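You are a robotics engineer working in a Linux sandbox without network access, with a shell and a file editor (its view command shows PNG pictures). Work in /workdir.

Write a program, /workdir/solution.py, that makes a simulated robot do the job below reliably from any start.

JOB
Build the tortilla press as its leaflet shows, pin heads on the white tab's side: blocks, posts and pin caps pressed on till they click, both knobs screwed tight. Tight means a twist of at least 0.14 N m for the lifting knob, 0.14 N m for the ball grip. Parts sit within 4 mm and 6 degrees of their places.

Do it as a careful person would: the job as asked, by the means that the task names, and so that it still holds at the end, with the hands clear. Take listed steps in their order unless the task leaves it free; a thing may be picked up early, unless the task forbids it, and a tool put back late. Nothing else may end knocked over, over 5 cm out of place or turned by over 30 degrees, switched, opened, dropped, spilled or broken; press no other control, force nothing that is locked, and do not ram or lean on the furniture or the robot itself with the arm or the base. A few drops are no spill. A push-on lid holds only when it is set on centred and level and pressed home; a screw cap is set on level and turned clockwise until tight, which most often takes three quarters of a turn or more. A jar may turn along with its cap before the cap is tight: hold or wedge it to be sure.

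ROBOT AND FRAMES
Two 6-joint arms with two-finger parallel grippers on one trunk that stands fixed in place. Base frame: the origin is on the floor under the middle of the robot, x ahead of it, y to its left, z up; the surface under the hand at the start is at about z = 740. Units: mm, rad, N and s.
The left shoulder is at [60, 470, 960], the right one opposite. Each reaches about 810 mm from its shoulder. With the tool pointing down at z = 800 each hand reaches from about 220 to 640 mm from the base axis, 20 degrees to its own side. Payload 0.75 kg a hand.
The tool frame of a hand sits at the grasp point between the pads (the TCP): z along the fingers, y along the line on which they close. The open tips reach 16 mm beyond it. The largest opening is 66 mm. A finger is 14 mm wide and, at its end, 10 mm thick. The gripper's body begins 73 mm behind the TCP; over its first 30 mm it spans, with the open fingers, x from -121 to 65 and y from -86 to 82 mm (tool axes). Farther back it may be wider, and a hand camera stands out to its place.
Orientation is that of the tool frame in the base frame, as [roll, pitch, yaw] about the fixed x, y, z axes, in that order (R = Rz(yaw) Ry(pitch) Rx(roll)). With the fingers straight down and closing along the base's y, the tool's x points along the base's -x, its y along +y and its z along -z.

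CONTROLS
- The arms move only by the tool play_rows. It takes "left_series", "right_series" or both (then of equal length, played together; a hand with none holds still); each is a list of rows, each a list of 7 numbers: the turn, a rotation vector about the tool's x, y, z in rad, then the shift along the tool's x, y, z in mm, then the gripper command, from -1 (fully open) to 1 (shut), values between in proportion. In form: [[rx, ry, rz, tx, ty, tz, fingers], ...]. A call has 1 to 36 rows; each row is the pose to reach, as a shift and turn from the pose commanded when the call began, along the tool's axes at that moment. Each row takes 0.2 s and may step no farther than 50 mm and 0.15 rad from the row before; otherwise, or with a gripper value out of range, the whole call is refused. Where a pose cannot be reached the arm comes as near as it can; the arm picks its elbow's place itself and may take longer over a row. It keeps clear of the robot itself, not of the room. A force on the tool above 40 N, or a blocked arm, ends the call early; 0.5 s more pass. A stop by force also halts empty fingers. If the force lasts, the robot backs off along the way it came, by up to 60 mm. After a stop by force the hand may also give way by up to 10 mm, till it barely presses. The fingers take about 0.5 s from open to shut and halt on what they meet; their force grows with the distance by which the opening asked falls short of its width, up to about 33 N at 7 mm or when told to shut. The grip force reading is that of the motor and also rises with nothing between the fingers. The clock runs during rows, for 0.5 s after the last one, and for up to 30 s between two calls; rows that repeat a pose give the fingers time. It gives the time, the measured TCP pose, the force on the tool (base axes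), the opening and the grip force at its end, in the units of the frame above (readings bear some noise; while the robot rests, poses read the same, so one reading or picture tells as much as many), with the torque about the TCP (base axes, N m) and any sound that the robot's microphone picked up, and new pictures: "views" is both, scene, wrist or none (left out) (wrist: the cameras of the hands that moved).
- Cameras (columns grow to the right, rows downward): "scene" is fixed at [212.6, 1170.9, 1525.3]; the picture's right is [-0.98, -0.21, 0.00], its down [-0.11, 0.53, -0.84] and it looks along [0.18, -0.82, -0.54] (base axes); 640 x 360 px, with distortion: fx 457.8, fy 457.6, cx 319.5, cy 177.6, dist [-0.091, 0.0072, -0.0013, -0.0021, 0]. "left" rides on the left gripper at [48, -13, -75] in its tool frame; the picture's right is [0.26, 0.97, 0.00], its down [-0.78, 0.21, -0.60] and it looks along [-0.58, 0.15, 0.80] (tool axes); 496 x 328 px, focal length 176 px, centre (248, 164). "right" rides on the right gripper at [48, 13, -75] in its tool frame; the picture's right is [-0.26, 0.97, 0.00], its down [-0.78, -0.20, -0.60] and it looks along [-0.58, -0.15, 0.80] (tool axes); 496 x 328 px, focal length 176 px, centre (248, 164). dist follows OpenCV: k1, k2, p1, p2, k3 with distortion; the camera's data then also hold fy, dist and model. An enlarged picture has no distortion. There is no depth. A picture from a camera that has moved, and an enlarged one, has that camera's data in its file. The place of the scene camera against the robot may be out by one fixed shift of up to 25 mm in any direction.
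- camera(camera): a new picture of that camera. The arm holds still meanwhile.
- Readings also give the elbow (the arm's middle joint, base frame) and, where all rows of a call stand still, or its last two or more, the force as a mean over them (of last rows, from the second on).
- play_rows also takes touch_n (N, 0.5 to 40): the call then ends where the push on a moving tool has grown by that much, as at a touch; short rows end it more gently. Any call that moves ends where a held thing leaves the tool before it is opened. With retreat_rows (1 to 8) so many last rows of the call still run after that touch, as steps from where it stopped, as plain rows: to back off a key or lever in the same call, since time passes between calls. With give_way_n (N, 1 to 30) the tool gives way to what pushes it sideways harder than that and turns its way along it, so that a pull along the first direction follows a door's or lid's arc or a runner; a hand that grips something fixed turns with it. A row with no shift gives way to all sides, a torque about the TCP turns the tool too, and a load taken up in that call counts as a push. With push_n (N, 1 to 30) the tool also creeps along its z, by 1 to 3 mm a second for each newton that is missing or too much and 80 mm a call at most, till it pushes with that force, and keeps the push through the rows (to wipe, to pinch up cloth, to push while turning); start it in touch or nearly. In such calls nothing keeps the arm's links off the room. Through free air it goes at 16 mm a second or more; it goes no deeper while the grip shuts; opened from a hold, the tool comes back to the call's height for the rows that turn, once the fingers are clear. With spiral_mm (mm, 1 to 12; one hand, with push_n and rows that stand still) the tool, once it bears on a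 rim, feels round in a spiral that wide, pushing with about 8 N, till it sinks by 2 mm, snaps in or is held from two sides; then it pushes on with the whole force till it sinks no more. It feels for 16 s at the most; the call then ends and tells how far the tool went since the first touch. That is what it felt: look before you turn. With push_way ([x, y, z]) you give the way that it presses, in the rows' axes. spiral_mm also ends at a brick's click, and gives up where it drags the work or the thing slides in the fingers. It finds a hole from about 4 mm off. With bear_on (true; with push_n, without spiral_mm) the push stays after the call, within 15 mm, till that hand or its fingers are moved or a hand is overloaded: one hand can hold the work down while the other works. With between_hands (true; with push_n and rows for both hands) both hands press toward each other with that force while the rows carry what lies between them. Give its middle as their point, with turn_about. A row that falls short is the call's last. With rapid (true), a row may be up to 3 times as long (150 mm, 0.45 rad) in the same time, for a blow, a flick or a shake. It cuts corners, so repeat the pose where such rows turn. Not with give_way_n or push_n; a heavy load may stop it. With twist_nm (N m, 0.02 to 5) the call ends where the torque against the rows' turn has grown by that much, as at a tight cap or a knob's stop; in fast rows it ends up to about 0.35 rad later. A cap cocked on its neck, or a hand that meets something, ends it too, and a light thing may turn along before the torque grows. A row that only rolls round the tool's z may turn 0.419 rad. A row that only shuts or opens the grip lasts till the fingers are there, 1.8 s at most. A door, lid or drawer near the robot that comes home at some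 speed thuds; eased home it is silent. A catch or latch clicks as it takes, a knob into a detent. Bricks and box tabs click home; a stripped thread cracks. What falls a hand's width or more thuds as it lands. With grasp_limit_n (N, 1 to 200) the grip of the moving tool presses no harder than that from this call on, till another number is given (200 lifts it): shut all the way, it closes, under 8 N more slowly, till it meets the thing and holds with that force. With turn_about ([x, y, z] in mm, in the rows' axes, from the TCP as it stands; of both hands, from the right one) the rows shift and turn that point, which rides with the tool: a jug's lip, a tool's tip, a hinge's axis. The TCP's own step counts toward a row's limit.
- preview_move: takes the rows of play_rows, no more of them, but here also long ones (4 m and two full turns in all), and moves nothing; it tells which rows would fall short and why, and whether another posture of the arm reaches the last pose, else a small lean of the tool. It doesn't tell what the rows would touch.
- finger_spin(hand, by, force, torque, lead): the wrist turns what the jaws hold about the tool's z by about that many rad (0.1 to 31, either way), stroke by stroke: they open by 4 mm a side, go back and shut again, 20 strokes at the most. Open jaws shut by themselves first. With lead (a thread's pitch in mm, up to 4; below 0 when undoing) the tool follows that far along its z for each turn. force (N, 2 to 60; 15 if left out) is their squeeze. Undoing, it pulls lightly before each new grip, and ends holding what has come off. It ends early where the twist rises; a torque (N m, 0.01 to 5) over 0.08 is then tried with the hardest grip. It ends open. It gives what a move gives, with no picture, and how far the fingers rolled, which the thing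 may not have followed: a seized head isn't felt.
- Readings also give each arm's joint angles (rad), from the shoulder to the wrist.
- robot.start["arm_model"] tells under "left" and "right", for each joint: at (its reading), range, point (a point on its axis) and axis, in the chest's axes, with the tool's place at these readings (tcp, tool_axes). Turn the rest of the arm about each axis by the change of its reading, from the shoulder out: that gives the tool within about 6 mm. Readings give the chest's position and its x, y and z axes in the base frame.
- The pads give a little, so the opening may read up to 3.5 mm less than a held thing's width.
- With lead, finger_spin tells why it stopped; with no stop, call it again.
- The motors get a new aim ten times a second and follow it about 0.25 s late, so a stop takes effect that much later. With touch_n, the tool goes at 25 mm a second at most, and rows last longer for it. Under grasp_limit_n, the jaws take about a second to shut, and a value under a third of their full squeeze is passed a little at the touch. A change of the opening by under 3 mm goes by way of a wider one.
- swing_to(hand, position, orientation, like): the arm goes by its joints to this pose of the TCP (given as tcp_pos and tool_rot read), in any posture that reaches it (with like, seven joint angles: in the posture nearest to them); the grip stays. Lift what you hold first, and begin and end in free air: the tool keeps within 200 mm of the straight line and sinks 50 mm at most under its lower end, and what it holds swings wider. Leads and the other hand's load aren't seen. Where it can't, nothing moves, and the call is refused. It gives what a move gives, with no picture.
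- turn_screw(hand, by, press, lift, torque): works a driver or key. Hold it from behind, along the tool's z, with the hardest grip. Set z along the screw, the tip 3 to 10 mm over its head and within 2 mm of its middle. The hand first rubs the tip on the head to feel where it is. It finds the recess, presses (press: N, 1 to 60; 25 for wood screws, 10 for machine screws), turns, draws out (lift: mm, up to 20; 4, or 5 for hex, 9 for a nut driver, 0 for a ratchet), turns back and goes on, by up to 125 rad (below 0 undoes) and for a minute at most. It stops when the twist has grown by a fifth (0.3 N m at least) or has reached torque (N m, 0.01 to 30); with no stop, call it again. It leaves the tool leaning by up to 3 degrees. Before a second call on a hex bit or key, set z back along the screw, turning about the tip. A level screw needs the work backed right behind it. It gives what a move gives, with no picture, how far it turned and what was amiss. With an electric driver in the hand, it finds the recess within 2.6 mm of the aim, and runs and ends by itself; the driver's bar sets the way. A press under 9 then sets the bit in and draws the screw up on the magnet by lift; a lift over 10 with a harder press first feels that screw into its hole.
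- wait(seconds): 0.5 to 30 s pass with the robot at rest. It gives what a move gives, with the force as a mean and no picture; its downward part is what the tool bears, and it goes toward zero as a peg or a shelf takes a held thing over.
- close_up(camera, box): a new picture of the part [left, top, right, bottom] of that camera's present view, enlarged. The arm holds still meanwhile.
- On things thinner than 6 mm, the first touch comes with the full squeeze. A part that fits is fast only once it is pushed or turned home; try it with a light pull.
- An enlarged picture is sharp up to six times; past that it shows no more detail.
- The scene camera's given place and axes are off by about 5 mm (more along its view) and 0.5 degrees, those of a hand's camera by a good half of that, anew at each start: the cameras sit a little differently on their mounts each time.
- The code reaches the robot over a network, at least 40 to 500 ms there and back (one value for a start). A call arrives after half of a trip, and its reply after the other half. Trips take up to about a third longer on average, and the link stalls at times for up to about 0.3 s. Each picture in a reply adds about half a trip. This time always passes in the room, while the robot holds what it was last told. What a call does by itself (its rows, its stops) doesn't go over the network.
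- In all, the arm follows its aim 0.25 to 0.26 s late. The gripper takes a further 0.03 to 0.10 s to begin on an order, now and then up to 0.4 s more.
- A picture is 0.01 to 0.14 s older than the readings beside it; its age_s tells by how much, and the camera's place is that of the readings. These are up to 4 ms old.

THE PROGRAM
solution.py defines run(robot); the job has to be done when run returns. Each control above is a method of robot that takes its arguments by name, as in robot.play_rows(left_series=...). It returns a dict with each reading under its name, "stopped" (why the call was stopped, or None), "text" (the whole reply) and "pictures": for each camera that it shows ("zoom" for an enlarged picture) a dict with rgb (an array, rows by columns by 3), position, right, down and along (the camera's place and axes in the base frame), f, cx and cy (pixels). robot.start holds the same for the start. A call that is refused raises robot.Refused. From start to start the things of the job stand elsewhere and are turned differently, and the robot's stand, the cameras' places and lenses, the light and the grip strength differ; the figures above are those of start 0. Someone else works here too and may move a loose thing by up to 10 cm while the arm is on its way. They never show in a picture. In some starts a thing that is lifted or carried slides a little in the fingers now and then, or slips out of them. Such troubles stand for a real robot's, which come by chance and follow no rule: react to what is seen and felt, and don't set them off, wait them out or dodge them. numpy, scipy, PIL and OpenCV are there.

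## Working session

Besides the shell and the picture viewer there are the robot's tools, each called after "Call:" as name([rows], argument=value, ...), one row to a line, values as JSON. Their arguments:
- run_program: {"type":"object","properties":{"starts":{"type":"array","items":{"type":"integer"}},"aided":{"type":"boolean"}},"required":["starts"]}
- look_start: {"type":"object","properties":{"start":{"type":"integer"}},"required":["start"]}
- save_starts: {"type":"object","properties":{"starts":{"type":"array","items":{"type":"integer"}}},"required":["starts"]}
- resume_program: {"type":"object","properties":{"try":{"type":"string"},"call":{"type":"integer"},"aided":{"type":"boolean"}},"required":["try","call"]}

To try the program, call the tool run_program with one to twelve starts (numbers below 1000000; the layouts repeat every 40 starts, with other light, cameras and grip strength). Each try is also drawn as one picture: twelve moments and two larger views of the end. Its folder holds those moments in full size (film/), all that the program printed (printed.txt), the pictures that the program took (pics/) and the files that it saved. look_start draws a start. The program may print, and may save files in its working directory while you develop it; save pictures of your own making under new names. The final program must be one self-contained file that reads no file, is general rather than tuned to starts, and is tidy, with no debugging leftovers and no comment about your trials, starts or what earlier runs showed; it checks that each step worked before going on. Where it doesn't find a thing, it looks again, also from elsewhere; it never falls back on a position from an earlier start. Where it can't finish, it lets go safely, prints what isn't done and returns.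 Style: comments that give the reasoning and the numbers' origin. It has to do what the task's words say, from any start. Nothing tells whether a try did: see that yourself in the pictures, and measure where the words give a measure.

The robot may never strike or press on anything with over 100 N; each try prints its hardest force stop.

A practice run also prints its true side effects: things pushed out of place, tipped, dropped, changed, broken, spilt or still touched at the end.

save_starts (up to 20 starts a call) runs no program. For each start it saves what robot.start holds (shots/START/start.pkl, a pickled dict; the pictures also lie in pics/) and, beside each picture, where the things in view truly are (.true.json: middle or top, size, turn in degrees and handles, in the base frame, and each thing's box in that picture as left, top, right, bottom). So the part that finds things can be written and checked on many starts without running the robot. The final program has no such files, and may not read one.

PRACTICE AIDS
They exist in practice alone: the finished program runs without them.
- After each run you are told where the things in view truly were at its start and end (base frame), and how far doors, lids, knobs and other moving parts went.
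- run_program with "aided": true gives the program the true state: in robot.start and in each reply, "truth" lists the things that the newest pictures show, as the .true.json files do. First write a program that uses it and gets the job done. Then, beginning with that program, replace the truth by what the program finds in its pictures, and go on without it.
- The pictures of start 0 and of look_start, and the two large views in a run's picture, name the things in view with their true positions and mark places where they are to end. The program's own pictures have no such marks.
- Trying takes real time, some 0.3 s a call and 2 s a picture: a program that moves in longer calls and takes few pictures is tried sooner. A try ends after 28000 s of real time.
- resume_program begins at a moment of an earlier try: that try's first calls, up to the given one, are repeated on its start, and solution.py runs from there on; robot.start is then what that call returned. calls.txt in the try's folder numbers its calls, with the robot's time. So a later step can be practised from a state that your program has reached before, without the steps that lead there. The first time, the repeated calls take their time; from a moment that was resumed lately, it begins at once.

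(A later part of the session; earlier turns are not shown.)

```bash
cd /workdir; cat src/f_world.py; cat src/i_find.py
```

```text
# ----------------------------------------------------------------------------------------------
# The room: what is in the way, and what the cameras see of it
# ----------------------------------------------------------------------------------------------
FOREARM_SHAPE = Shape([box((-35, 35), (-35, 35), (-30, FOREARM))], margin=5)


def gap_between(shape, pose, others, enough):
    """The clearance between a shape and others, or enough."""
    points = apply(pose, shape.skin)
    low, high = points.min(0), points.max(0)
    for other, other_pose in others:
        middle = apply(other_pose, other.middle)
        if enough > 0 and np.linalg.norm(middle - middle.clip(low, high)) < other.reach + enough:
            enough = other.distance(apply(inv(other_pose), points), enough)
            enough = shape.distance(apply(inv(pose) @ other_pose, other.skin), enough)
    return enough


def nearest(shape, pose, others, enough):
    """The same, with the table among the others."""
    return gap_between(shape, pose, others, min(enough, (shape.skin @ pose[2, :3]).min() + pose[2, 3] - TABLE))


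def least_support(kind):
    """True fits have a support of 0.65 and more, false ones up to 0.55. Steel shows its edges less well."""
    return 0.4 if kind in PIN_LENGTH else 0.58


class World:
    def __init__(self, robot):
        self.link, self.belief, self.things = Link(robot), Belief(), []
        self.corner = np.full(2, np.inf)   # of the table, nearest and farthest right, once it has been seen
        self.arms = self.link.arms = [Arm(self.link, self.belief, self.corner, side, robot.start) for side in ("left", "right")]

    def other(self, arm):
        return self.arms[arm is self.arms[0]]

    def all(self, kind):
        return [thing for thing in self.things if thing.kind == kind]

    # Moving about
    def obstacles(self, arm=None, skip=()):
        found = [(thing.shape, thing.pose) for thing in self.things if thing not in skip and not (arm and thing is arm.load)]
        if arm:
            other = self.other(arm)
            posture = other.true_posture(other.q)
            found += [(hand(round(other.gap)), other.pose), (FOREARM_SHAPE, frame(posture.fore, posture.elbow))]
        return found

    def tops(self, skip):
        """A function that tells how high the things within 20 mm of points stand. Beyond the
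        table's edges, and by the leaflet and the next kit, nothing can be put down."""
        image = np.full((330, 200), TABLE, np.float32)
        pieces = [apply(pose, piece.corners) for shape, pose in self.obstacles(skip=skip) for piece in shape.pieces]
        for corners in sorted(pieces, key=lambda corners: corners[:, 2].max()):
            outline = cv2.convexHull(np.round((corners[:, :2] - (100, -500)) / 4).astype(np.int32))
            cv2.fillConvexPoly(image, outline, float(corners[:, 2].max()))
        image = cv2.dilate(image, cv2.getStructuringElement(cv2.MORPH_ELLIPSE, (11, 11)))

        def tops(points, edges=True):
            cells = np.round((points[..., :2] - (100, -500)) / 4).astype(int).clip(0, (199, 329))
            off = edges & ((points[..., :2] < self.corner + 25) | (points[..., :2] > self.corner + (385, 755))).any(-1)
            return np.where(off, np.inf, image[cells[..., 1], cells[..., 0]])

        return tops

    def distances(self, things):
        """A function that tells how far points lie from these things, seen from above; negative inside."""
        image = np.ones((660, 400), np.uint8)
        for thing in things:
            outline = cv2.convexHull(np.round((apply(thing.pose, thing.shape.corners)[:, :2] - (100, -500)) / 2).astype(np.int32))
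            cv2.fillConvexPoly(image, outline, 0)
        image = 2 * (cv2.distanceTransform(image, cv2.DIST_L2, 5) - cv2.distanceTransform(1 - image, cv2.DIST_L2, 5)).clip(-99, 99)

        def distances(points):
            cells = np.round((points[..., :2] - (100, -500)) / 2).astype(int).clip(0, (399, 659))
            return image[cells[..., 1], cells[..., 0]]

        return distances

    def clearance(self, arm, tools, enough, skip=()):
        """How near the hand and its load come to anything in these poses, or enough."""
        if not arm.has_room(np.array(tools), 10).all():
            return 0.0
        obstacles = self.obstacles(arm, skip)
        for tool in tools:
            enough = nearest(hand(round(max(arm.gap, arm.opening))), tool, obstacles, enough)
            if arm.load:
                enough = nearest(arm.load.shape, tool @ arm.load.place.value, obstacles, enough)
        return enough

    def travel(self, arm, goal):
        """Up, across by the joints, and down; no higher than is needed to pass 20 mm clear of
        everything, so that a part that slips has no long fall."""
        start = arm.pose
        lowest = min(start[2, 3], goal[2, 3])
        for height in np.arange(lowest, max(lowest + 1, TABLE + 300), 20):
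            first, last = arm.raised(start, height), arm.raised(goal, height)
            a, b = arm.solve(first), arm.solve(last)
            coarse = [arm.pose_at(q) for q in np.linspace(a, b, 9)]
            steps = np.array([difference(*pair) for pair in zip(coarse, coarse[1:])]).reshape(8, 2, 3)
            count = int(8 * (np.linalg.norm(steps, axis=2) / [44, 0.135]).max()) + 1
            if self.clearance(arm, [arm.pose_at(q) for q in np.linspace(a, b, 2 * count + 1)], 20) >= 20:
                break
        path = [arm.q] + ([] if first is start else arm.line(first, 200, ease=False))
        path += list(np.linspace(a, b, count + 1)[1:])
        path += [] if last is goal else arm.line(goal, 200, ease=False, start=last)
        # Shorter steps at the end, so that the arm doesn't swing past the goal.
        arm.follow(path[1:-1] + [path[-2] + share * (path[-1] - path[-2]) for share in (0.6, 0.9, 1.0)])

    def park(self, arm):
        goal = frame(DOWN, (330, 440 * arm.sign, TABLE + 270))
        if np.linalg.norm(arm.pose[:3, 3] - goal[:3, 3]) > 50:
            self.travel(arm, goal)

    # Seeing
    def blockers(self, arm, thing):
        back = inv(arm.eye)
        others = self.obstacles(arm, [thing])
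        if arm.load not in (None, thing):
            others.append((arm.load.shape, arm.load.pose))
        return [(fingers(round(arm.gap)), inv(arm.mount.value))] + [(shape, back @ pose) for shape, pose in others]

    def expect(self, arm, thing):
        """Where a thing should be in the camera's frame, the rates, and how sure that is."""
        guess, rates = relative(arm.known_eye(), thing.known())
        return guess, rates, self.belief.spread(rates) + spread_of(0.05, 0.02)

    def frame_up(self, arm, thing, start=None):
        """A picture of what can be seen of a thing."""
        guess, _, spread = self.expect(arm, thing)
        if start is not None:
            guess, spread = inv(arm.eye) @ start, spread_of(1, 1)
        outline = Outline(arm.lens, thing.shape, guess, self.blockers(arm, thing), spacing=2)
        points = apply(arm.eye @ guess, outline.points if len(outline.points) > 3 else thing.shape.corners)
        return arm.shoot(points, 4 + 2.5 * np.sqrt(np.trace(spread[:3, :3]) / 2))

    def see(self, arm, thing, start=None):
        """Finds a thing near where it is expected, or near a start, and learns from it."""
        picture = self.frame_up(arm, thing, start)
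        guess, rates, spread = self.expect(arm, thing)
        fit = Fit([picture], thing.shape, guess, spread, self.blockers(arm, thing), start if start is None else inv(arm.eye) @ start)
        found = fit.support >= least_support(thing.kind) and fit.surprise < 5.5
        if found:
            self.belief.settle(rates, spread, own_difference(guess, fit.pose), fit.spread)
        return found

    def best_of(self, arm, thing, shape, picture, guesses):
        """Of several (pose in the room, spread) guesses for a thing, the one that fits best: its
        index and its fit. A few edges fit anywhere, so they count for less."""
        back, blockers = inv(arm.eye), self.blockers(arm, thing)
        fits = [Fit([picture], shape, back @ pose, spread, blockers) for pose, spread in guesses]
        for fit in fits:
            fit.support *= min(fit.count / 40, 1) * (fit.surprise < 5.5)
        return max(enumerate(fits), key=lambda entry: entry[1].support * (1 + entry[1].details / 2))

    def in_sight(self, arm, thing):
        """How many mm of a thing's edges the camera should see."""
        outline = Outline(arm.lens, thing.shape, self.expect(arm, thing)[0], self.blockers(arm, thing), most=2000)
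        return np.sum(4 / outline.scale)

    def find_fingers(self, arm):
        """The fingertips in the picture tell how the camera sits on the hand."""
        shape = fingers(round(arm.gap))
        picture = arm.shoot(apply(arm.pose, [(0, side * (arm.gap / 2 + 8), 8) for side in (1, -1)]), 12)
        guess, rates = relative(arm.known_eye(), arm.known())
        spread = self.belief.spread(rates) + spread_of(0.3, 0.1)
        fit = Fit([picture], shape, guess, spread)
        if fit.support > 0.6:
            self.belief.settle(rates, spread, own_difference(guess, fit.pose), fit.spread)
        return fit.support > 0.6

    def overlook(self, target, distance, arms, heading=0.0):
        """Brings a camera to where it has a point in the open band above the fingers, and gives its
        arm. If it can, it looks from the robot's side, or from so many degrees round from there."""
        views = []
        for arm, yaw, lean in itertools.product(arms, range(-180, 180, 20), (0, 10, 20, 32, 44, -12, -24)):
            R = rot((heading + yaw) * DEG * Z) @ DOWN @ rot(-lean * DEG * Y)
            sight = np.array([-np.sin(13 * DEG), 0, np.cos(13 * DEG)])
            tool = frame(R, target - R @ (arm.mount.value[:3, 3] + distance * sight))
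            views.append((arm.effort(tool) + abs(yaw) / 60 + (lean / 30) ** 2, arm, tool))
        for cost, arm, tool in sorted(views, key=lambda view: view[0]):
            if np.isfinite(cost) and nearest(hand(OPEN), tool, self.obstacles(), 25) >= 25:
                self.park(self.other(arm))
                arm.opening = OPEN
                self.travel(arm, tool)
                return arm
        return None
# ----------------------------------------------------------------------------------------------
# Finding things anywhere on the table
# ----------------------------------------------------------------------------------------------
# The kit, from large to small: what is found hides its colours from the search for the next.
KIT = ["base", "plate", "disc", "rest", "lever", "post", "post", "block", "block", "ball", "knob"]
# The rest has a groove for each pin and a hollow for each cap.
ON_REST = [("long pin", (-51, -33, 18)), ("short pin", (-17, -33, 18)), ("cap", (17, -7.5, 17)), ("cap", (51, -7.5, 17))]
# Where the cameras are aimed, from the table's corner. A picture shows a band of about 250 x 600 mm.
STATIONS = [(100, 140), (320, 140), (320, 360), (320, 630), (100, 630), (135, 360)]


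class Ground:
    """The colours that a camera sees, drawn as a map of the table's plane with 1 mm to a cell.
    Beyond it lie the floor and the neighbouring kit."""
    SIZE = (532, 788)

    def __init__(self, arm, pictures):
        self.eye, self.corner = arm.eye[:3, 3], arm.corner.copy()
        cells = np.stack(np.mgrid[:self.SIZE[0], :self.SIZE[1]], -1) + self.corner
        seen = apply(inv(arm.eye), np.dstack([cells, np.full(self.SIZE, TABLE)]))
        self.open, self.looks = np.zeros(self.SIZE, bool), {look: np.zeros(self.SIZE, np.float32) for look in LOOKS}
        for picture in pictures:
            pixels = picture.project(seen)
            inside = picture.inside(pixels) & (seen[..., 2] > 0)
            self.open |= inside
            for look, image in self.looks.items():
                image[inside] = picture.sample(picture.looks(look), pixels)[inside]
        # The fingers are grown by 4 mm, since their shape is only known well near the tips.
        coarse = apply(arm.mount.value, seen[::4, ::4].reshape(-1, 3))
        hidden = Shape(finger_pieces(arm.gap), margin=4).hides(coarse, arm.mount.value[:3, 3])
        self.open &= ~np.kron(hidden.reshape(seen[::4, ::4].shape[:2]), np.ones((4, 4), bool))

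    def shadows(self, shape, pose):
        """The outline of each piece on the map (as column, row) and its colour, the lowest first."""
        found = []
        for piece in shape.pieces:
            corners = apply(pose, piece.corners)
            flat = self.eye + (corners - self.eye) * (self.eye[2] - TABLE) / (self.eye[2] - corners[:, 2:])
            outline = cv2.convexHull(np.float32(flat[:, :2] - self.corner))[:, 0, ::-1]
            found.append((corners[:, 2].max(), outline, piece.radius, piece.colour or "steel"))
        return [entry[1:] for entry in sorted(found, key=lambda entry: entry[0])]

    def evidence(self, look, things):
        """From -1 to 1: how far each cell speaks for a new piece of that look. A part may have
        fallen onto the press, so that only takes away its own colours."""
        taken = np.uint8(~self.open)
        for thing in things:
            for outline, _, colour in self.shadows(thing.shape, thing.pose):
                if thing.root.kind != "base" or set(LOOKS[colour]) & set(LOOKS[look]) or look == "wood":
                    cv2.fillConvexPoly(taken, np.int32(outline), 1)
        return (2 * self.looks[look] - 1) * (cv2.dilate(taken, np.ones((7, 7))) == 0)

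    def stands(self, cell, lay, shape, things):
        """Where a thing stands whose middle shows at a cell: on the press's plate or deck, or on the table."""
        middle, sight = apply(lay, shape.middle), np.r_[cell + self.corner, TABLE] - self.eye
        for level in (FEET + DECK + 20, FEET + DECK, 0):
            point = self.eye + sight * (middle[2] + level - self.eye[2]) / sight[2]
            under = np.array([[*point[:2], TABLE + level - 3]])
            if not level or shape.reach < 120 and any(thing.shape.distance(apply(inv(thing.pose), under)) < 0 for thing in things
                                                      if thing.kind in ("base", "plate")):
                return point - middle

    def proposals(self, shape, lays, period, things):
        """Places where a shape covers its own colours and has others round it, the best first, each
        with the poses that suit it. The outline is tried in all turns round the thickest patches of
        its colour. The score is 1.5 at best; a part that is half hidden still gets 0.55."""
        cell = int(np.clip(shape.reach / 20, 1, 4))
        half, slack = int((1.6 * shape.reach + 8) / cell), int((0.4 * shape.reach + 10) / cell)
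        main, maps = shape.pieces[0].colour or "steel", {}
        for look in {piece.colour or "steel" for piece in shape.pieces}:
            small = cv2.resize(self.evidence(look, things), None, fx=1 / cell, fy=1 / cell, interpolation=cv2.INTER_AREA)
            maps[look] = np.pad(small, half + slack)
        heat = cv2.GaussianBlur(np.maximum(maps[main], 0), (0, 0), 0.4 * shape.reach / cell)
        heat, found = np.ascontiguousarray(heat[half + slack:-half - slack, half + slack:-half - slack]), []
        for _ in range(6):
            row, column = np.unravel_index(np.argmax(heat), heat.shape)
            if heat[row, column] < 0.04:
                break
            cv2.circle(heat, (int(column), int(row)), int(1.5 * slack), 0, -1)
            seed, size = cell * np.array([row, column]), 2 * (half + slack) + 1
            for lay in lays:
                place, tries = self.stands(seed, lay, shape, things), []
                upright = abs(lay[2, 2]) > 0.9
                for yaw in np.arange(0, period if upright else 2 * np.pi, min(10 / shape.reach, 0.3)):
                    pose = moved(turn(yaw * Z) @ lay, place)
                    score = sum(cv2.matchTemplate(maps[look][row:row + size, column:column + size], weights, cv2.TM_CCORR)
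                                for look, weights in self.template(shape, pose, seed, cell, half, main).items())
                    best = np.unravel_index(np.argmax(score), score.shape)
                    scale = 1 - (apply(pose, shape.middle)[2] - TABLE) / (self.eye[2] - TABLE)
                    tries.append((score[best], moved(pose, np.r_[scale * cell * (np.array(best) - slack), 0])))
                found += [entry for entry in tries if entry[0] > 0.55]
        places = []
        for _, pose in sorted(found, key=lambda entry: -entry[0]):
            poses = next((poses for poses in places
                          if np.linalg.norm(apply(pose, shape.middle) - apply(poses[0], shape.middle)) < shape.reach / 2), None)
            if poses is None:
                places.append([pose])
            elif all(np.linalg.norm(rotvec(inv(other) @ pose)) > (0.5 if period <= np.pi else 1.0) for other in poses):
                poses.append(pose)
        return places

    def template(self, shape, pose, seed, cell, half, main):
        """Weights by look: they add up to 1 inside the outline, and to -0.5 in a band round it."""
        labels, looks = np.zeros((2 * half + 1,) * 2, np.uint8), [None, main]
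        for outline, radius, colour in self.shadows(shape, pose):
            looks += [colour] * (colour not in looks)
            outline = np.int32(16 * ((outline - seed[::-1]) / cell + half))
            cv2.fillConvexPoly(labels, outline, looks.index(colour), shift=4)
        band = (cv2.dilate(labels, np.ones((2 * (5 // cell) + 3,) * 2)) > 0) & (labels == 0)
        weights = {look: np.float32((labels == k) / np.count_nonzero(labels)) for k, look in enumerate(looks) if k}
        weights[main] -= np.float32(band / (2 * band.sum()))
        return weights


class Finder:
    def __init__(self, world):
        self.world = world
        self.missing = [Thing(world.belief, kind, np.eye(4), np.eye(6)) for kind in KIT]
        self.riders = [Thing(world.belief, kind, shift(*place) @ ACROSS, spread_of([0.7, 0.7, 1.5], [1.5, 1, 0.1]))
                       for kind, place in ON_REST]
        for part in self.riders:
            part.holder = self.missing[KIT.index("rest")]
        self.base, self.ready, self.hints = self.missing[0], [], {}

    def survey(self):
        """The base is large and its edges are straight, so it tells each camera how it is tilted.
        That comes first; then the table's edges can be measured, and the small parts placed."""
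        world, (left, right) = self.world, self.world.arms
        for y in (130, 280, -20):
            if self.base in self.missing and world.overlook((390, y, TABLE), 330, [left]):
                self.get_ready(left)
                self.find_corner(left)
                self.scan(left, [self.base])
        if self.base in self.missing:
            raise Trouble("the base can't be found")
        if right not in self.ready:
            self.find_corner(left)
            self.scan(left, self.missing)
            world.overlook((*world.corner + (110, 170), TABLE), 330, [right])
            self.get_ready(right)
            world.see(right, self.base)
            self.scan(right, self.missing)
            self.find_corner(right, axes=[1])
        self.search()

    def get_ready(self, arm):
        if arm not in self.ready:
            arm.tint = table_tint(arm.shoot().rgb)
            self.world.find_fingers(arm)
            self.ready.append(arm)

    def find_corner(self, arm, axes=(0, 1)):
        """The table's corner is where the quarter plane begins that holds most of the table's colour
        and least of others. The parts hide much of the table, so other colours count for less."""
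        picture, cells = arm.shoot(), np.stack(np.mgrid[560:120:-3, 400:-420:-3], -1)
        seen = apply(inv(arm.eye), np.dstack([cells, np.full(cells.shape[:2], TABLE)]))
        pixels = picture.project(seen)
        votes = (picture.sample(picture.looks("table"), pixels) - 0.25) * picture.inside(pixels) * (seen[..., 2] > 0)
        votes *= picture.sample(picture.looks("black"), pixels) < 0.5
        best = np.argmax(votes.cumsum(0).cumsum(1))
        self.world.corner[list(axes)] = cells.reshape(-1, 2)[best, list(axes)]

    def lose(self, thing):
        """A thing is not where it was; it takes along what rides on it."""
        thing.ride_on(None)
        self.riders += [part for part in self.world.things if part.root is thing and part is not thing]
        self.world.things = [other for other in self.world.things if other.root is not thing]
        self.missing.append(thing)
        self.hints[thing] = thing.middle

    def search(self, fallen=False):
        """Looks for all that is missing: where it was last or nearly seen, then all over the table,
        then from other sides, and at last for parts that lie askew."""
        world = self.world
        for count, (heading, step) in enumerate([(0, 0), (50, 45), (-50, -45)]):
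            places = [(self.hints[thing][:2], 260, heading + more)
                      for thing in self.missing if thing in self.hints for more in (0, 90)]
            places += [(world.corner + station + (step / 2, step), 330, heading) for station in STATIONS]
            for place, distance, turned in places:
                arm = self.missing and world.overlook((*place, TABLE), distance, world.arms, turned)
                if arm:
                    self.scan(arm, self.missing, fallen or count > 0, count > 1)
        if self.missing:
            raise Trouble("can't find the " + ", ".join(thing.kind for thing in self.missing))

    def outfit(self, thing):
        """A thing's shape with all that rides on it."""
        shape = thing.shape
        for part in self.riders:
            if part.root is thing:
                shape = shape.joined(part.shape, inv(thing.pose) @ part.pose)
        return shape

    def scan(self, arm, things, fallen=False, leaning=False):
        """Looks for some things from where the hand is."""
        pictures = [arm.enlarge(np.array([left * arm.lens.width, 0]), 0.5) for left in (0, 0.25, 0.5)] if things else []
        ground, failed = None, set()
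        for thing in list(things):
            if thing.kind in failed:
                continue
            # Each find tells more of where the camera is, so the map is drawn anew.
            ground, shape = ground or Ground(arm, pictures), self.outfit(thing)
            period = 0.01 if thing.kind in ROUND else np.pi if thing.kind in ("block", "post") else 2 * np.pi
            places = ground.proposals(shape, LAYS[thing.kind][:None if fallen else 1], period, self.world.things)
            if any(self.confirm(arm, thing, shape, poses[:6 if fallen else 3], leaning) for poses in places[:3]):
                ground = None
            else:
                failed.add(thing.kind)

    def confirm(self, arm, thing, shape, poses, leaning):
        """Takes a close look at one place, where a thing may lie in any of these poses. Colours
        hardly tell one end from the other, so its dowels, stud or tab have to. A plain box needs
        more support, since the floor's boards and the leaflet's lines give it some."""
        world, guesses, middle = self.world, [], shift(*shape.middle)

        def put(pose, shifts):
            thing.place.reset(pose, 0 * np.eye(6))
            thing.loosen([shifts, shifts, 6 if leaning else 0.5], [10, 10, 6] if leaning else [0.3, 0.3, 5])

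        for pose in poses:
            put(pose, 4)
            guesses.append((pose, world.expect(arm, thing)[2]))
        k, fit = world.best_of(arm, thing, shape, arm.shoot(apply(poses[0], shape.corners), 14), guesses)
        plain, pose = thing.kind in ("block", "post"), arm.eye @ fit.pose
        if fit.support < least_support(thing.kind) or (apply(pose, shape.middle)[:2] < world.corner + 3).any():
            return False
        self.hints[thing] = apply(pose, shape.pieces[0].middle)
        if fit.support < 0.68 if plain else fit.details < 0.35 and thing.kind not in ROUND:
            return False
        # It lies flat on what it lies on; what the picture says otherwise is an error of the arm.
        step = difference(poses[k] @ middle, pose @ middle)
        level = frame(rot(step[5] * Z) @ poses[k][:3, :3], apply(poses[k], shape.middle) + step[:3] * [1, 1, 0])
        put(level @ inv(middle), 15)
        riders = [part for part in self.riders if part.root is thing]
        world.things += [thing] + riders
        if not world.see(arm, thing, start=pose):
            del world.things[-1 - len(riders):]
            return False
        self.missing.remove(thing)
        self.riders = [part for part in self.riders if part not in riders]
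        return True
```

```bash
cd /workdir; cat src/g_plan.py
```

```text
# ----------------------------------------------------------------------------------------------
# Ways to hold the parts, and the choice among them
# ----------------------------------------------------------------------------------------------
PINCH = 10.0     # the pads take a part about this far along the fingers from the TCP
RELAY = 1.5      # what a stop on the way costs, in the measure of Arm.effort


class Grip:
    """The tool's pose in a part's frame. The fingers close along one of the part's axes. They come
    down along another, leaning by some degrees, till their lowest corner is level with a point."""

    def __init__(self, point, closing, up, lean, width, room=12.0, cost=0.0):
        R = np.array([np.cross(closing, -up), closing, -up]).T @ rot(-lean * DEG * Y)
        corner = (16 - PINCH) * np.cos(lean * DEG) + 7 * abs(np.sin(lean * DEG))
        self.pose = frame(R, point + corner * up - PINCH * R[:, 2])
        self.width, self.opening, self.cost = width, min(width + room, OPEN), cost
        self.up, self.square = up, self

    def slanted(self, degrees):
        """The same grip with the hand leaning sideways, for a part that is out of reach otherwise.
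        The part tips as the pads shut, and ends in the square grip."""
        grip = copy.copy(self)
        along = unit(np.cross(self.pose[:3, 1], self.up))
        pinch = apply(self.pose, PINCH * Z)
        lift = (self.opening / 2 + 10) * abs(np.sin(degrees * DEG)) - 1.5
        grip.pose = shift(*(pinch + lift * self.up)) @ turn(degrees * DEG * along) @ shift(*-pinch) @ self.pose
        grip.cost = self.cost + abs(degrees) / 8
        return grip


def grips_of(kind):
    """The grips with which a part can be fitted."""
    ways = {"block": [(8 * Z, Y, Z, 16), (8 * Z, X, Z, 40)],
            "post": [(32 * Z, Y, Z, 16), (48 * Z, Y, Z, 16, 12, 0.2), (32 * Z, X, Z, 40)],
            "disc": [((0, -89, 6.5), Y, Z, 15), ((0, -89, 5), X, Z, 22, 12, 1.0)],
            "plate": [((-4, 0, 23), Y, Z, 30)],
            "lever": [((30, 0, 4), Y, Z, 20), ((-10, 0, 4), Y, Z, 20, 12, 0.5), ((-50, 0, 4), Y, Z, 20, 12, 2.0)],
            "long pin": [((0, 6, -8), X, -Y, 17, 8)],
            "short pin": [((0, 6, -8), X, -Y, 17, 8)],
            "cap": [((0, 3, 11), X, -Y, 16, 8)],
            "knob": [(7 * Z, Y, Z, 24.5)],
            "ball": [(16 * Z, Y, Z, 30)]}[kind]
    sides = (1,) if kind in ("block", "post", "knob", "ball") else (1, -1)
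    grips = [Grip(point, side * closing, up, lean, *more) for point, closing, up, *more in ways for side in sides
             for lean in (0, 12, 24, 34, 42, -12, -24, -34)]
    # The camera looks towards the tool's -x, where it should see the end that has to go in.
    ahead, cost = {"plate": (-X, 1.0), "lever": (X, 1.0), "long pin": (Z, 6.0), "short pin": (Z, 6.0)}.get(kind, (X, 0))
    for grip in grips:
        grip.cost += cost * (grip.pose[:3, 0] @ ahead > 0)
    return grips


def spare_grips(kind):
    """Grips that only move a part on the table: on a pin's shank, on the lever's ends, and from all
    round on what may have fallen over. Over a table the hand can lean by 50 degrees to the camera's
    side and by 40 to the other, which is just a quarter turn. The fingertips stay 3 mm inside the
    part's faces, so that it can be set down on any of them."""
    if kind in ("lever", *PIN_LENGTH):
        ways = [(x * X + 4 * Z, Y, Z, 20) for x in (70, -75)] if kind == "lever" else [((0, 3.5, 27), X, -Y, 8)]
        return [Grip(point, side * closing, up, lean, width, cost=3.0) for point, closing, up, width in ways
                for side in (1, -1) for lean in (0, 24, 42, -24)]
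    middle, halves = {"block": (13 * Z, (20, 8, 13)), "post": (38 * Z, (20, 8, 27)), "knob": (10 * Z, (12.25, 12.25, 10)),
                      "ball": (24.5 * Z, (15, 15, 15)), "cap": (7.5 * Z, (8, 8, 7.5))}.get(kind, (None, None))
    grips = []
    for closing in () if middle is None else (X,) if kind in ROUND else (X, Y):
        for quarter, lean in itertools.product(range(4), (0, 20, 40, -20, -40)):
            grip = Grip(middle, closing, rot(quarter * np.pi / 2 * closing) @ Z, lean, 2 * closing @ halves, cost=1.0)
            across, _, along = np.abs(grip.pose[:3, :3].T)
            over = (16 - PINCH) * along + 7 * across - np.array(halves) + 3
            back = max(0, *(over / np.maximum(along, 0.3))[along > 0.3])
            grip.pose[:3, 3] = middle - (PINCH + back) * grip.pose[:3, 2]
            grips.append(grip)
    return grips


def prods_of(kind):
    """Poses of the shut fingers that bear on a pin's head, or on the top of a block or post."""
    if kind in PIN_LENGTH:
        point, up, out, face = np.array([0, 5, -HEAD]), -Y, -Z, np.vstack([ring(8, 16), ring(4, 8)]) - HEAD * Z
    else:
        point, up, out = SHAPES[kind].pieces[0].high[2] * Z, Z, Z
        face = point + np.array(list(itertools.product(np.linspace(-12, 12, 9), np.linspace(-7, 7, 5), [0])))
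    backs, prods = np.arange(-8, 30, 0.5), []
    for yaw, lean in itertools.product(range(0, 360, 30), (0, 14, 28, 42, -14, -28)):
        prod = Grip(point, rot(yaw * DEG * up) @ X, up, lean, 0, 0)
        points = apply(inv(prod.pose), face - backs[:, None, None] * out)
        inside = np.any([(piece.distance(points) < 0).any(1) for piece in hand(0).pieces], 0)
        if inside.any() and backs[inside].max() < 14:
            prod.pose = moved(prod.pose, backs[inside].max() * out)
            prods.append(prod)
    return prods


GRIPS = {kind: grips_of(kind) for kind in SHAPES if kind not in ("base", "rest")}
ALL_GRIPS = {kind: grips + spare_grips(kind) for kind, grips in GRIPS.items()}
PRODS = {kind: prods_of(kind) for kind in ("block", "post", *PIN_LENGTH)}
# Points on the underside of the hand, no more than 45 mm apart.
UNDERSIDE = np.array([(x, y, z) for xs, ys, z in (((-35, 0, 35), (-86, -43, 0, 43, 86), -73), ((68,), (-28, 0, 28), -68),
                                                  ((-78, -121), (-26, 0, 26), -92), ((-22, 22), (-40, 0, 40), -40),
                                                  ((-121, 38), (0,), -152)) for x in xs for y in ys], float)


def awkward(arm, tools):
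    """A leaning tool sees and presses less well, and a slanting grip rolls the part as it shuts."""
    cost = arm.effort(tools) + 2 * (1 + tools[..., 2, 2]) + 6 * tools[..., 2, 1] ** 2
    return np.where((tools[..., 2, 2] < -0.6) & (abs(tools[..., 2, 1]) < 0.6), cost, np.inf)


def lies_well(kind, pose):
    return abs(pose[2, 2] - LAYS[kind][0][2, 2]) < 0.3


def turned_on(kind, lay):
    """The likenesses of a part on the table. A round one that lies is only taken from above."""
    poses = likenesses(kind, lay)
    return poses[[0, 12]] if kind in ROUND and abs(lay[2, 2]) < 0.9 else poses


class Hold:
    """One hand on a part that stands in some pose."""

    def __init__(self, cost=np.inf, arm=None, grip=None, pose=None):
        self.cost, self.arm, self.grip, self.pose = cost, arm, grip, pose


def cheapest(holds):
    return min(holds, key=lambda hold: hold.cost, default=Hold())


def best_route(first, costs, last, relay):
    """The cheapest way from a part's place to its goal with up to three stops, as (way to hold it,
    spot) for each setting down and each taking up. first, costs and last tell what each way to hold
    it costs at its place, at each spot and at the goal."""
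    to_go, onward, route = [last], [], []
    for _ in range(3):
        onward.append((costs + to_go[-1][:, None]).min(0) + relay)
        to_go.append(np.minimum(last, (costs + onward[-1]).min(1)))
    way = np.argmin(first + to_go[3])
    for stops in (3, 2, 1) if np.isfinite(first[way] + to_go[3][way]) else ():
        if to_go[stops][way] < last[way]:
            spot = np.argmin(costs[way] + onward[stops - 1])
            taker = np.argmin(costs[:, spot] + to_go[stops - 1])
            route, way = route + [(way, spot), (taker, spot)], taker
    return route


class Planner:
    def __init__(self, world):
        self.world = world

    def hold(self, arm, part, grip, poses, opening, more=(), before=40 * Z):
        """Of some poses of a part, the one in which an arm holds it best by a grip. The hand must
        also reach a place before it, from which it comes."""
        obstacles, best = self.world.obstacles(skip=[part]) + list(more), Hold()
        costs = awkward(arm, np.array([np.eye(4), shift(*before)])[:, None] @ poses @ grip.pose).max(0) + grip.cost / 2
        for k in np.argsort(costs):
            if costs[k] >= best.cost:
                break
            tools = [moved(poses[k] @ grip.pose, lift * Z) for lift in (0, 25)]
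            room = min(nearest(palm(round(opening)), tool, obstacles, 14) for tool in tools)
            cost = costs[k] + ((14 - room) / 6) ** 2
            if room < 4 or cost >= best.cost:
                continue
            room = min(nearest(hand(round(opening)), tool, obstacles, 5) for tool in tools)
            sight = apply(tools[1], arm.mount.value[:3, 3]), apply(poses[k], part.shape.middle)
            hidden = any(shape.hides(apply(inv(pose), sight[1:]), apply(inv(pose), sight[0]))[0] for shape, pose in obstacles)
            # A fingertip that may graze something is a last resort.
            cost += (5 - room) / 8 + 3 * max(1 - room, 0) + hidden
            if room > -1 and cost < best.cost:
                best = Hold(cost, arm, grip, poses[k])
        return best

    def prod(self, part, pose, arms, more=()):
        """The best way to push on a part with the shut fingers."""
        best, before = Hold(), 30 * Z - 12 * (pose[:3, 2] if part.kind in PIN_LENGTH else -Z)
        ways = [(awkward(arm, pose @ prod.pose), arm, prod) for arm in arms for prod in PRODS[part.kind]]
        for cost, arm, prod in sorted(ways, key=lambda way: way[0]):
            if cost < best.cost:
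                best = cheapest([best, self.hold(arm, part, prod, pose[None], 0, more, before)])
        if best.arm is None:
            raise Trouble(f"no hand can push the {part.kind}")
        return best

    def takes(self, part):
        poses, arms, grips = likenesses(part.kind, part.pose), self.world.arms, ALL_GRIPS[part.kind]
        takes = [self.hold(arm, part, grip, poses, grip.opening) for arm in arms for grip in grips]
        if cheapest(takes).cost > 1.5 and part.holder is None:
            takes += [self.hold(arm, part, grip.slanted(degrees), poses, grip.opening)
                      for arm in arms for grip in grips for degrees in (12, -12, 22, -22)]
        return [take for take in takes if take.arm]

    def puts(self, part, goal, before):
        # What is to be screwed on must lie along the wrist's axis.
        goals, grips = likenesses(part.kind, goal), GRIPS[part.kind][:1 if part.kind in ("knob", "ball") else None]
        puts = [self.hold(arm, part, grip, goals, grip.width + 6, before=before) for arm in self.world.arms for grip in grips]
        return [put for put in puts if put.arm]

    def plan(self, part, puts, relay):
        """What it costs to bring a part to its goal, how to take it up, how to put it down, and
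        whether that is at the goal. Where no hand does well at both ends, it is put down on the way,
        where the other hand or another grip gets it; relay is what that costs."""
        takes, ways = self.takes(part), list(itertools.product(self.world.arms, ALL_GRIPS[part.kind]))
        takes = [cheapest(take for take in takes if (take.arm, take.grip.square) == way) for way in ways]
        puts = [cheapest(put for put in puts if (put.arm, put.grip) == way) for way in ways]
        first, last = np.array([take.cost for take in takes]), 2 * np.array([put.cost for put in puts])
        best = np.argmin(first + last)
        if first[best] + last[best] > first.min() + last.min() + relay:
            lays = LAYS[part.kind][:1 if lies_well(part.kind, part.pose) else None]
            spots, costs = self.spots(part, lays, [(arm, grip.pose, grip.opening) for arm, grip in ways])
            costs, checked = costs + [[grip.cost / 2] for _, grip in ways], {}
            # These costs are rough. The best route is checked, till it holds no great surprise.
            for count in range(300):
                route = best_route(first, costs, last, relay)
                for way, k in set(route) - set(checked):
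                    checked[way, k] = self.stop(part, spots[k], *ways[way])
                worse = [stop for stop in route if checked[stop].cost > costs[stop] + 1 + count / 20]
                for way, k in worse:
                    costs[way, k] = checked[way, k].cost
                    costs[way] += 0.03
                if route and not worse:
                    cost = first[route[0][0]] + sum(costs[stop] + relay / 2 for stop in route) + last[route[-1][0]]
                    return cost, takes[route[0][0]], checked[route[0]], False
                if not route:
                    break
        return first[best] + last[best], takes[best], puts[best], True

    def stop(self, part, poses, arm, grip):
        """A hold at a place on the table. The hand should stay 12 mm from all else there."""
        hold = self.hold(arm, part, grip, poses, grip.opening)
        if hold.arm:
            room = gap_between(hand(round(grip.opening)), hold.pose @ grip.pose, self.world.obstacles(skip=[part]), 12)
            hold.cost += ((12 - room) / 4) ** 2 if room > 5 else np.inf
        return hold

    def aside(self, arm, shun):
        """A place for a load, held as it is now; near the hand, but not near some points. If it has
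        slid up between the fingers, it is let go up to 10 mm above the table."""
        part, obstacles = arm.load, self.world.obstacles(skip=[arm.load])
        pose, opening = likenesses(part.kind, part.pose)[0], round(min(arm.gap + 12, OPEN))
        tool, lays = inv(pose) @ arm.pose, []
        for lay in LAYS[part.kind]:
            lowest = max(apply(alike @ tool, hand(opening).corners)[:, 2].min() for alike in turned_on(part.kind, lay))
            lays.append(moved(lay, np.clip(TABLE + 2 - lowest, 0, 10) * Z))
        spots, (costs,) = self.spots(part, lays, [(arm, tool, opening)])
        places, tipped = np.array([poses[0, :3, 3] for poses in spots]), [not lies_well(part.kind, poses[0]) for poses in spots]
        costs += np.linalg.norm(places - part.middle, axis=1) / 250 + 2 * np.array(tipped)
        costs += sum(3 * (np.linalg.norm(places - point, axis=1) < reach + part.shape.reach) for point, reach in shun)
        for k in np.argsort(costs)[:min(300, np.isfinite(costs).sum())]:
            spot = spots[k][np.argmin(awkward(arm, spots[k] @ tool))]
            if gap_between(hand(opening), spot @ tool, obstacles, 10) >= 10:
                return spot @ inv(pose) @ part.pose
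        raise Trouble(f"there is no room to put the {part.kind} down")

    def stroke(self, part):
        """The hold for screwing a knob, and how far the wrist can roll to either side from it. The
        fingers, 4 mm open, keep as far from the rest of the press as leaves a useful stroke."""
        grip, obstacles, best = GRIPS[part.kind][0], self.world.obstacles(skip=[part]), (Hold(), 0.0)
        step, poses = np.pi / 12, likenesses(part.kind, part.pose)
        rooms = np.array([nearest(hand(round(grip.width + 9)), moved(pose @ grip.pose, -6 * Z), obstacles, 9) for pose in poses])
        for arm in self.world.arms:
            costs, rolls = awkward(arm, poses @ grip.pose), arm.angles(poses @ grip.pose)[:, 5]
            for k, half in itertools.product(range(24), range(1, 7)):
                span = np.arange(k - half, k + half + 1) % 24
                cost = costs[span].mean() + 4 / half + ((9 - rooms[span].min()) / 4) ** 2
                if rooms[span].min() > 1.5 and np.ptp(rolls[span]) < 4 and cost < best[0].cost:
                    best = (Hold(cost, arm, grip, poses[k]), half * step)
        if best[0].arm is None:
            raise Trouble(f"there is no room to turn the {part.kind}")
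        return best

    def spots(self, part, lays, ways):
        """Free places on the table for a part, each as the poses in which it looks the same there,
        and what each way to hold it (arm, tool in the part's frame, opening) costs at each."""
        tops = self.world.tops(skip=[part])
        places = np.array([(*self.world.corner + (x, y), 0) for x in range(35, 380, 25) for y in range(35, 750, 25)])
        spots, costs = [], []
        for lay in lays:
            stands = part.kind in ROUND and abs(lay[2, 2]) > 0.9
            turns = [turn(yaw * DEG * Z) @ lay for yaw in range(0, 1 if stands else 360, 20)]
            poses = np.array([moved(pose, place) for pose in turns
                              for place in places[(tops(apply(pose, part.shape.skin[::3]) + places[:, None]) <= TABLE).all(1)]])
            poses = poses.reshape(-1, 1, 4, 4) @ inv(lay) @ turned_on(part.kind, lay)
            spots += list(poses)
            # What is dropped near an edge may fall off the table.
            risk = np.clip(1 - (poses[:, 0, :2] @ np.r_[part.shape.middle, 1] - self.world.corner).min(1) / 120, 0, 1) ** 2
            costs.append([risk + self.costs_at(arm, poses @ tool, opening, tops).min(1) for arm, tool, opening in ways])
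        return spots, np.hstack(costs)

    def costs_at(self, arm, tools, opening, tops):
        costs = np.full(tools.shape[:2], np.inf)
        near = tools[..., 2, 2] < -0.6
        costs[near] = awkward(arm, tools[near])
        near = costs < 3
        points = np.vstack([UNDERSIDE, [(0, side * (opening / 2 + 8), 16) for side in (1, -1)]])
        points = np.swapaxes(tools[near][:, :3, :3] @ points.T + tools[near][:, :3, 3:], 1, 2)
        room = points[..., 2] - tops(points, edges=False)
        body = room[:, :-2].min(1)
        costs[near] += np.where((body > 5) & (room[:, -2:].min(1) > 1), np.clip(1 - body / 30, 0, 1), np.inf)
        return np.where(near, costs, np.inf)

    def slide(self, base, plate, tasks):
        """Where the press has to stand for the first of some tasks, and if it may be for the others
        too: the hold on the plate's pad that takes it there, and its poses on the way. None if it
        stands well."""
        world, start, limits = self.world, base.pose, (np.inf, 12.0, 12.0)
        if tasks[0].costs(start) < 3 and self.plan(tasks[0].part, tasks[0].puts(start), RELAY)[0] < 10:
            return None
        steps = np.array([(0, 0, 0), *itertools.product(range(-120, 61, 10), range(-280, 41, 20), range(-90, 91, 10))])
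        poses, takes = slid(start, steps), sorted(self.takes(plate), key=lambda take: take.cost)[:10]
        working = sum(np.minimum(task.costs(poses), limit) for task, limit in zip(tasks, limits))
        holding = np.array([take.cost + awkward(take.arm, poses @ plate.place.value @ take.grip.pose) for take in takes])
        # A turn strains the blocks more than a shift does.
        sliding = 4 + holding.min(0, initial=np.inf) / 2 + np.hypot(*steps.T[:2]) / 250 + np.abs(steps[:, 2]) / 30
        sliding[0] = 0
        # It goes straight, or sideways last, or sideways first. It should stay 12 mm from the rest and
        # 20 mm from the table's edges; the ball can be moved out of the way.
        shares, ways = np.linspace(0, 1, 13)[:, None], {0: None}
        turns = [np.vstack([shares * first, first + shares * (1 - first)]) for first in np.array([(0.5,) * 3, (1, 0, 1), (0, 1, 0)])]
        rest, ball = (world.distances(thing for thing in world.all(kind) if thing.root is not base) for kind in ("rest", "ball"))
        for k in 1 + np.flatnonzero(np.isfinite(working + sliding)[1:]):
            options = slid(start, steps[k] * np.array(turns))
            rim = np.swapaxes(options[..., :2, :] @ PRESS_RIM.T, -1, -2)
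            edges = np.minimum(rim - world.corner, world.corner + (395, 775) - rim)[..., :-3, :].min((1, 2, 3))
            costs = (np.clip(12 - rest(rim).min((1, 2)), 0, None) / 5) ** 2 + (np.clip(20 - edges, 0, None) / 5) ** 2
            costs += 2 * RELAY * (ball(rim).min((1, 2)) < 15) + [0, 0.2, 0.2]
            ways[k], sliding[k] = options[np.argmin(costs)], sliding[k] + costs.min()
        # What it takes to fetch the parts is worked out for few places, and taken to hold round each.
        best, guesses = (np.inf, None), working + sliding
        for tried in range(40):
            k = np.argmin(guesses)
            if guesses[k] >= min(best[0] - tried / 3, 50):
                break
            take, cost = takes[np.argmin(holding[:, k])] if k else None, np.inf
            if not take or np.isfinite(take.arm.effort(ways[k] @ plate.place.value @ take.grip.pose)).all():
                base.place.value = poses[k]
                cost = sliding[k] + sum(min(self.plan(task.part, task.puts(poses[k]), RELAY)[0], limit)
                                        for task, limit in zip(tasks, limits))
                base.place.value = start
            if cost < best[0]:
                best = (cost, take and (take, ways[k]))
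            guesses += np.clip(cost - guesses[k], 0, 8) * np.exp(-(((steps - steps[k]) / (50, 50, 30)) ** 2).sum(1))
            guesses[k] = np.inf
        if np.isinf(best[0]):
            raise Trouble("there is no room to slide the press to where the hands can work on it")
        return best[1]


def slid(pose, steps):
    """A level pose after each of some steps: x, y and a turn in degrees."""
    poses, yaw = np.tile(pose, steps.shape[:-1] + (1, 1)), yaw_of(pose) + steps[..., 2] * DEG
    poses[..., 0, 0], poses[..., 0, 1], poses[..., 1, 0], poses[..., 1, 1] = np.cos(yaw), -np.sin(yaw), np.sin(yaw), np.cos(yaw)
    poses[..., :2, 3] += steps[..., :2]
    return poses


# Points round the base's board, and last on the tab, which may hang over the table's edge.
PRESS_RIM = np.array([(x, y, 0, 1) for x in np.linspace(-115, 115, 13) for y in np.linspace(-75, 75, 9)
                      if abs(x) == 115 or abs(y) == 75] + [(x, -97, 0, 1) for x in (-11, 0, 11)])


class Capping:
    """A pin slides freely in its holes, so one hand has to back its head while the other presses
    the cap on. These are the pairs of poses, on the press, in which the two hands keep clear of
    the press and of each other."""

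    def __init__(self, planner, pin, cap):
        self.planner, self.part, base = planner, cap, pin.root
        press = [(thing.shape, inv(base.pose) @ thing.pose) for thing in planner.world.things
                 if thing.root is base and thing is not pin]

        def clear(tool, opening, room):
            return (gap_between(hand(opening), tool, press, room) >= room and gap_between(palm(opening), tool, press, 6) >= 6
                    and apply(tool, HAND_CORNERS)[:, 2].min() > 5)

        self.holds = [(grip, seat) for seat in likenesses("cap", CAP_SEATS[pin.kind])[[0, 1, -1]] for grip in GRIPS["cap"]
                      if clear(seat @ grip.pose, 21, 1.5)]
        stops = [PIN_SEATS[pin.kind] @ prod.pose for prod in PRODS[pin.kind]]
        self.stops = np.array([tool for tool in stops if clear(tool, 0, 3)])
        self.apart = np.array([[gap_between(hand(0), stop, [(hand(21), seat @ grip.pose)], 9) >= 9 for stop in self.stops]
                               for grip, seat in self.holds])

    def ways(self, poses):
        """For poses of the press: each arm, grip and seat for the cap, with its costs. Both hands
        come from above and from the pin's ends."""
        def costs(arm, tool, out):
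            return np.maximum(awkward(arm, poses @ tool), awkward(arm, poses @ moved(tool, (0, out, 30))))

        for arm in self.planner.world.arms:
            backing = np.array([costs(self.planner.world.other(arm), stop, -12) for stop in self.stops])
            for (grip, seat), apart in zip(self.holds, self.apart):
                yield arm, grip, seat, 2 * costs(arm, seat @ grip.pose, 17) + backing[apart].min(0, initial=np.inf)

    def costs(self, poses):
        return np.min([costs for *_, costs in self.ways(poses)], 0)

    def puts(self, pose):
        return [Hold(cost / 2, arm, grip, pose @ seat) for arm, grip, seat, cost in self.ways(pose)
                if np.isfinite(cost) and self.planner.hold(arm, self.part, grip, (pose @ seat)[None], 21).arm]


class Crowning:
    """The same for the ball grip, which takes one hand."""
    SEAT = LEVER_SEAT @ shift(*LEVER_STUD)

    def __init__(self, planner, ball):
        self.planner, self.part = planner, ball

    def costs(self, poses):
        tools = poses[..., None, :, :] @ likenesses("ball", self.SEAT)[::3] @ GRIPS["ball"][0].pose
        return 2 * np.min([awkward(arm, tools).min(-1) for arm in self.planner.world.arms], 0)

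    def puts(self, pose):
        return self.planner.puts(self.part, pose @ self.SEAT, 40 * Z)
```

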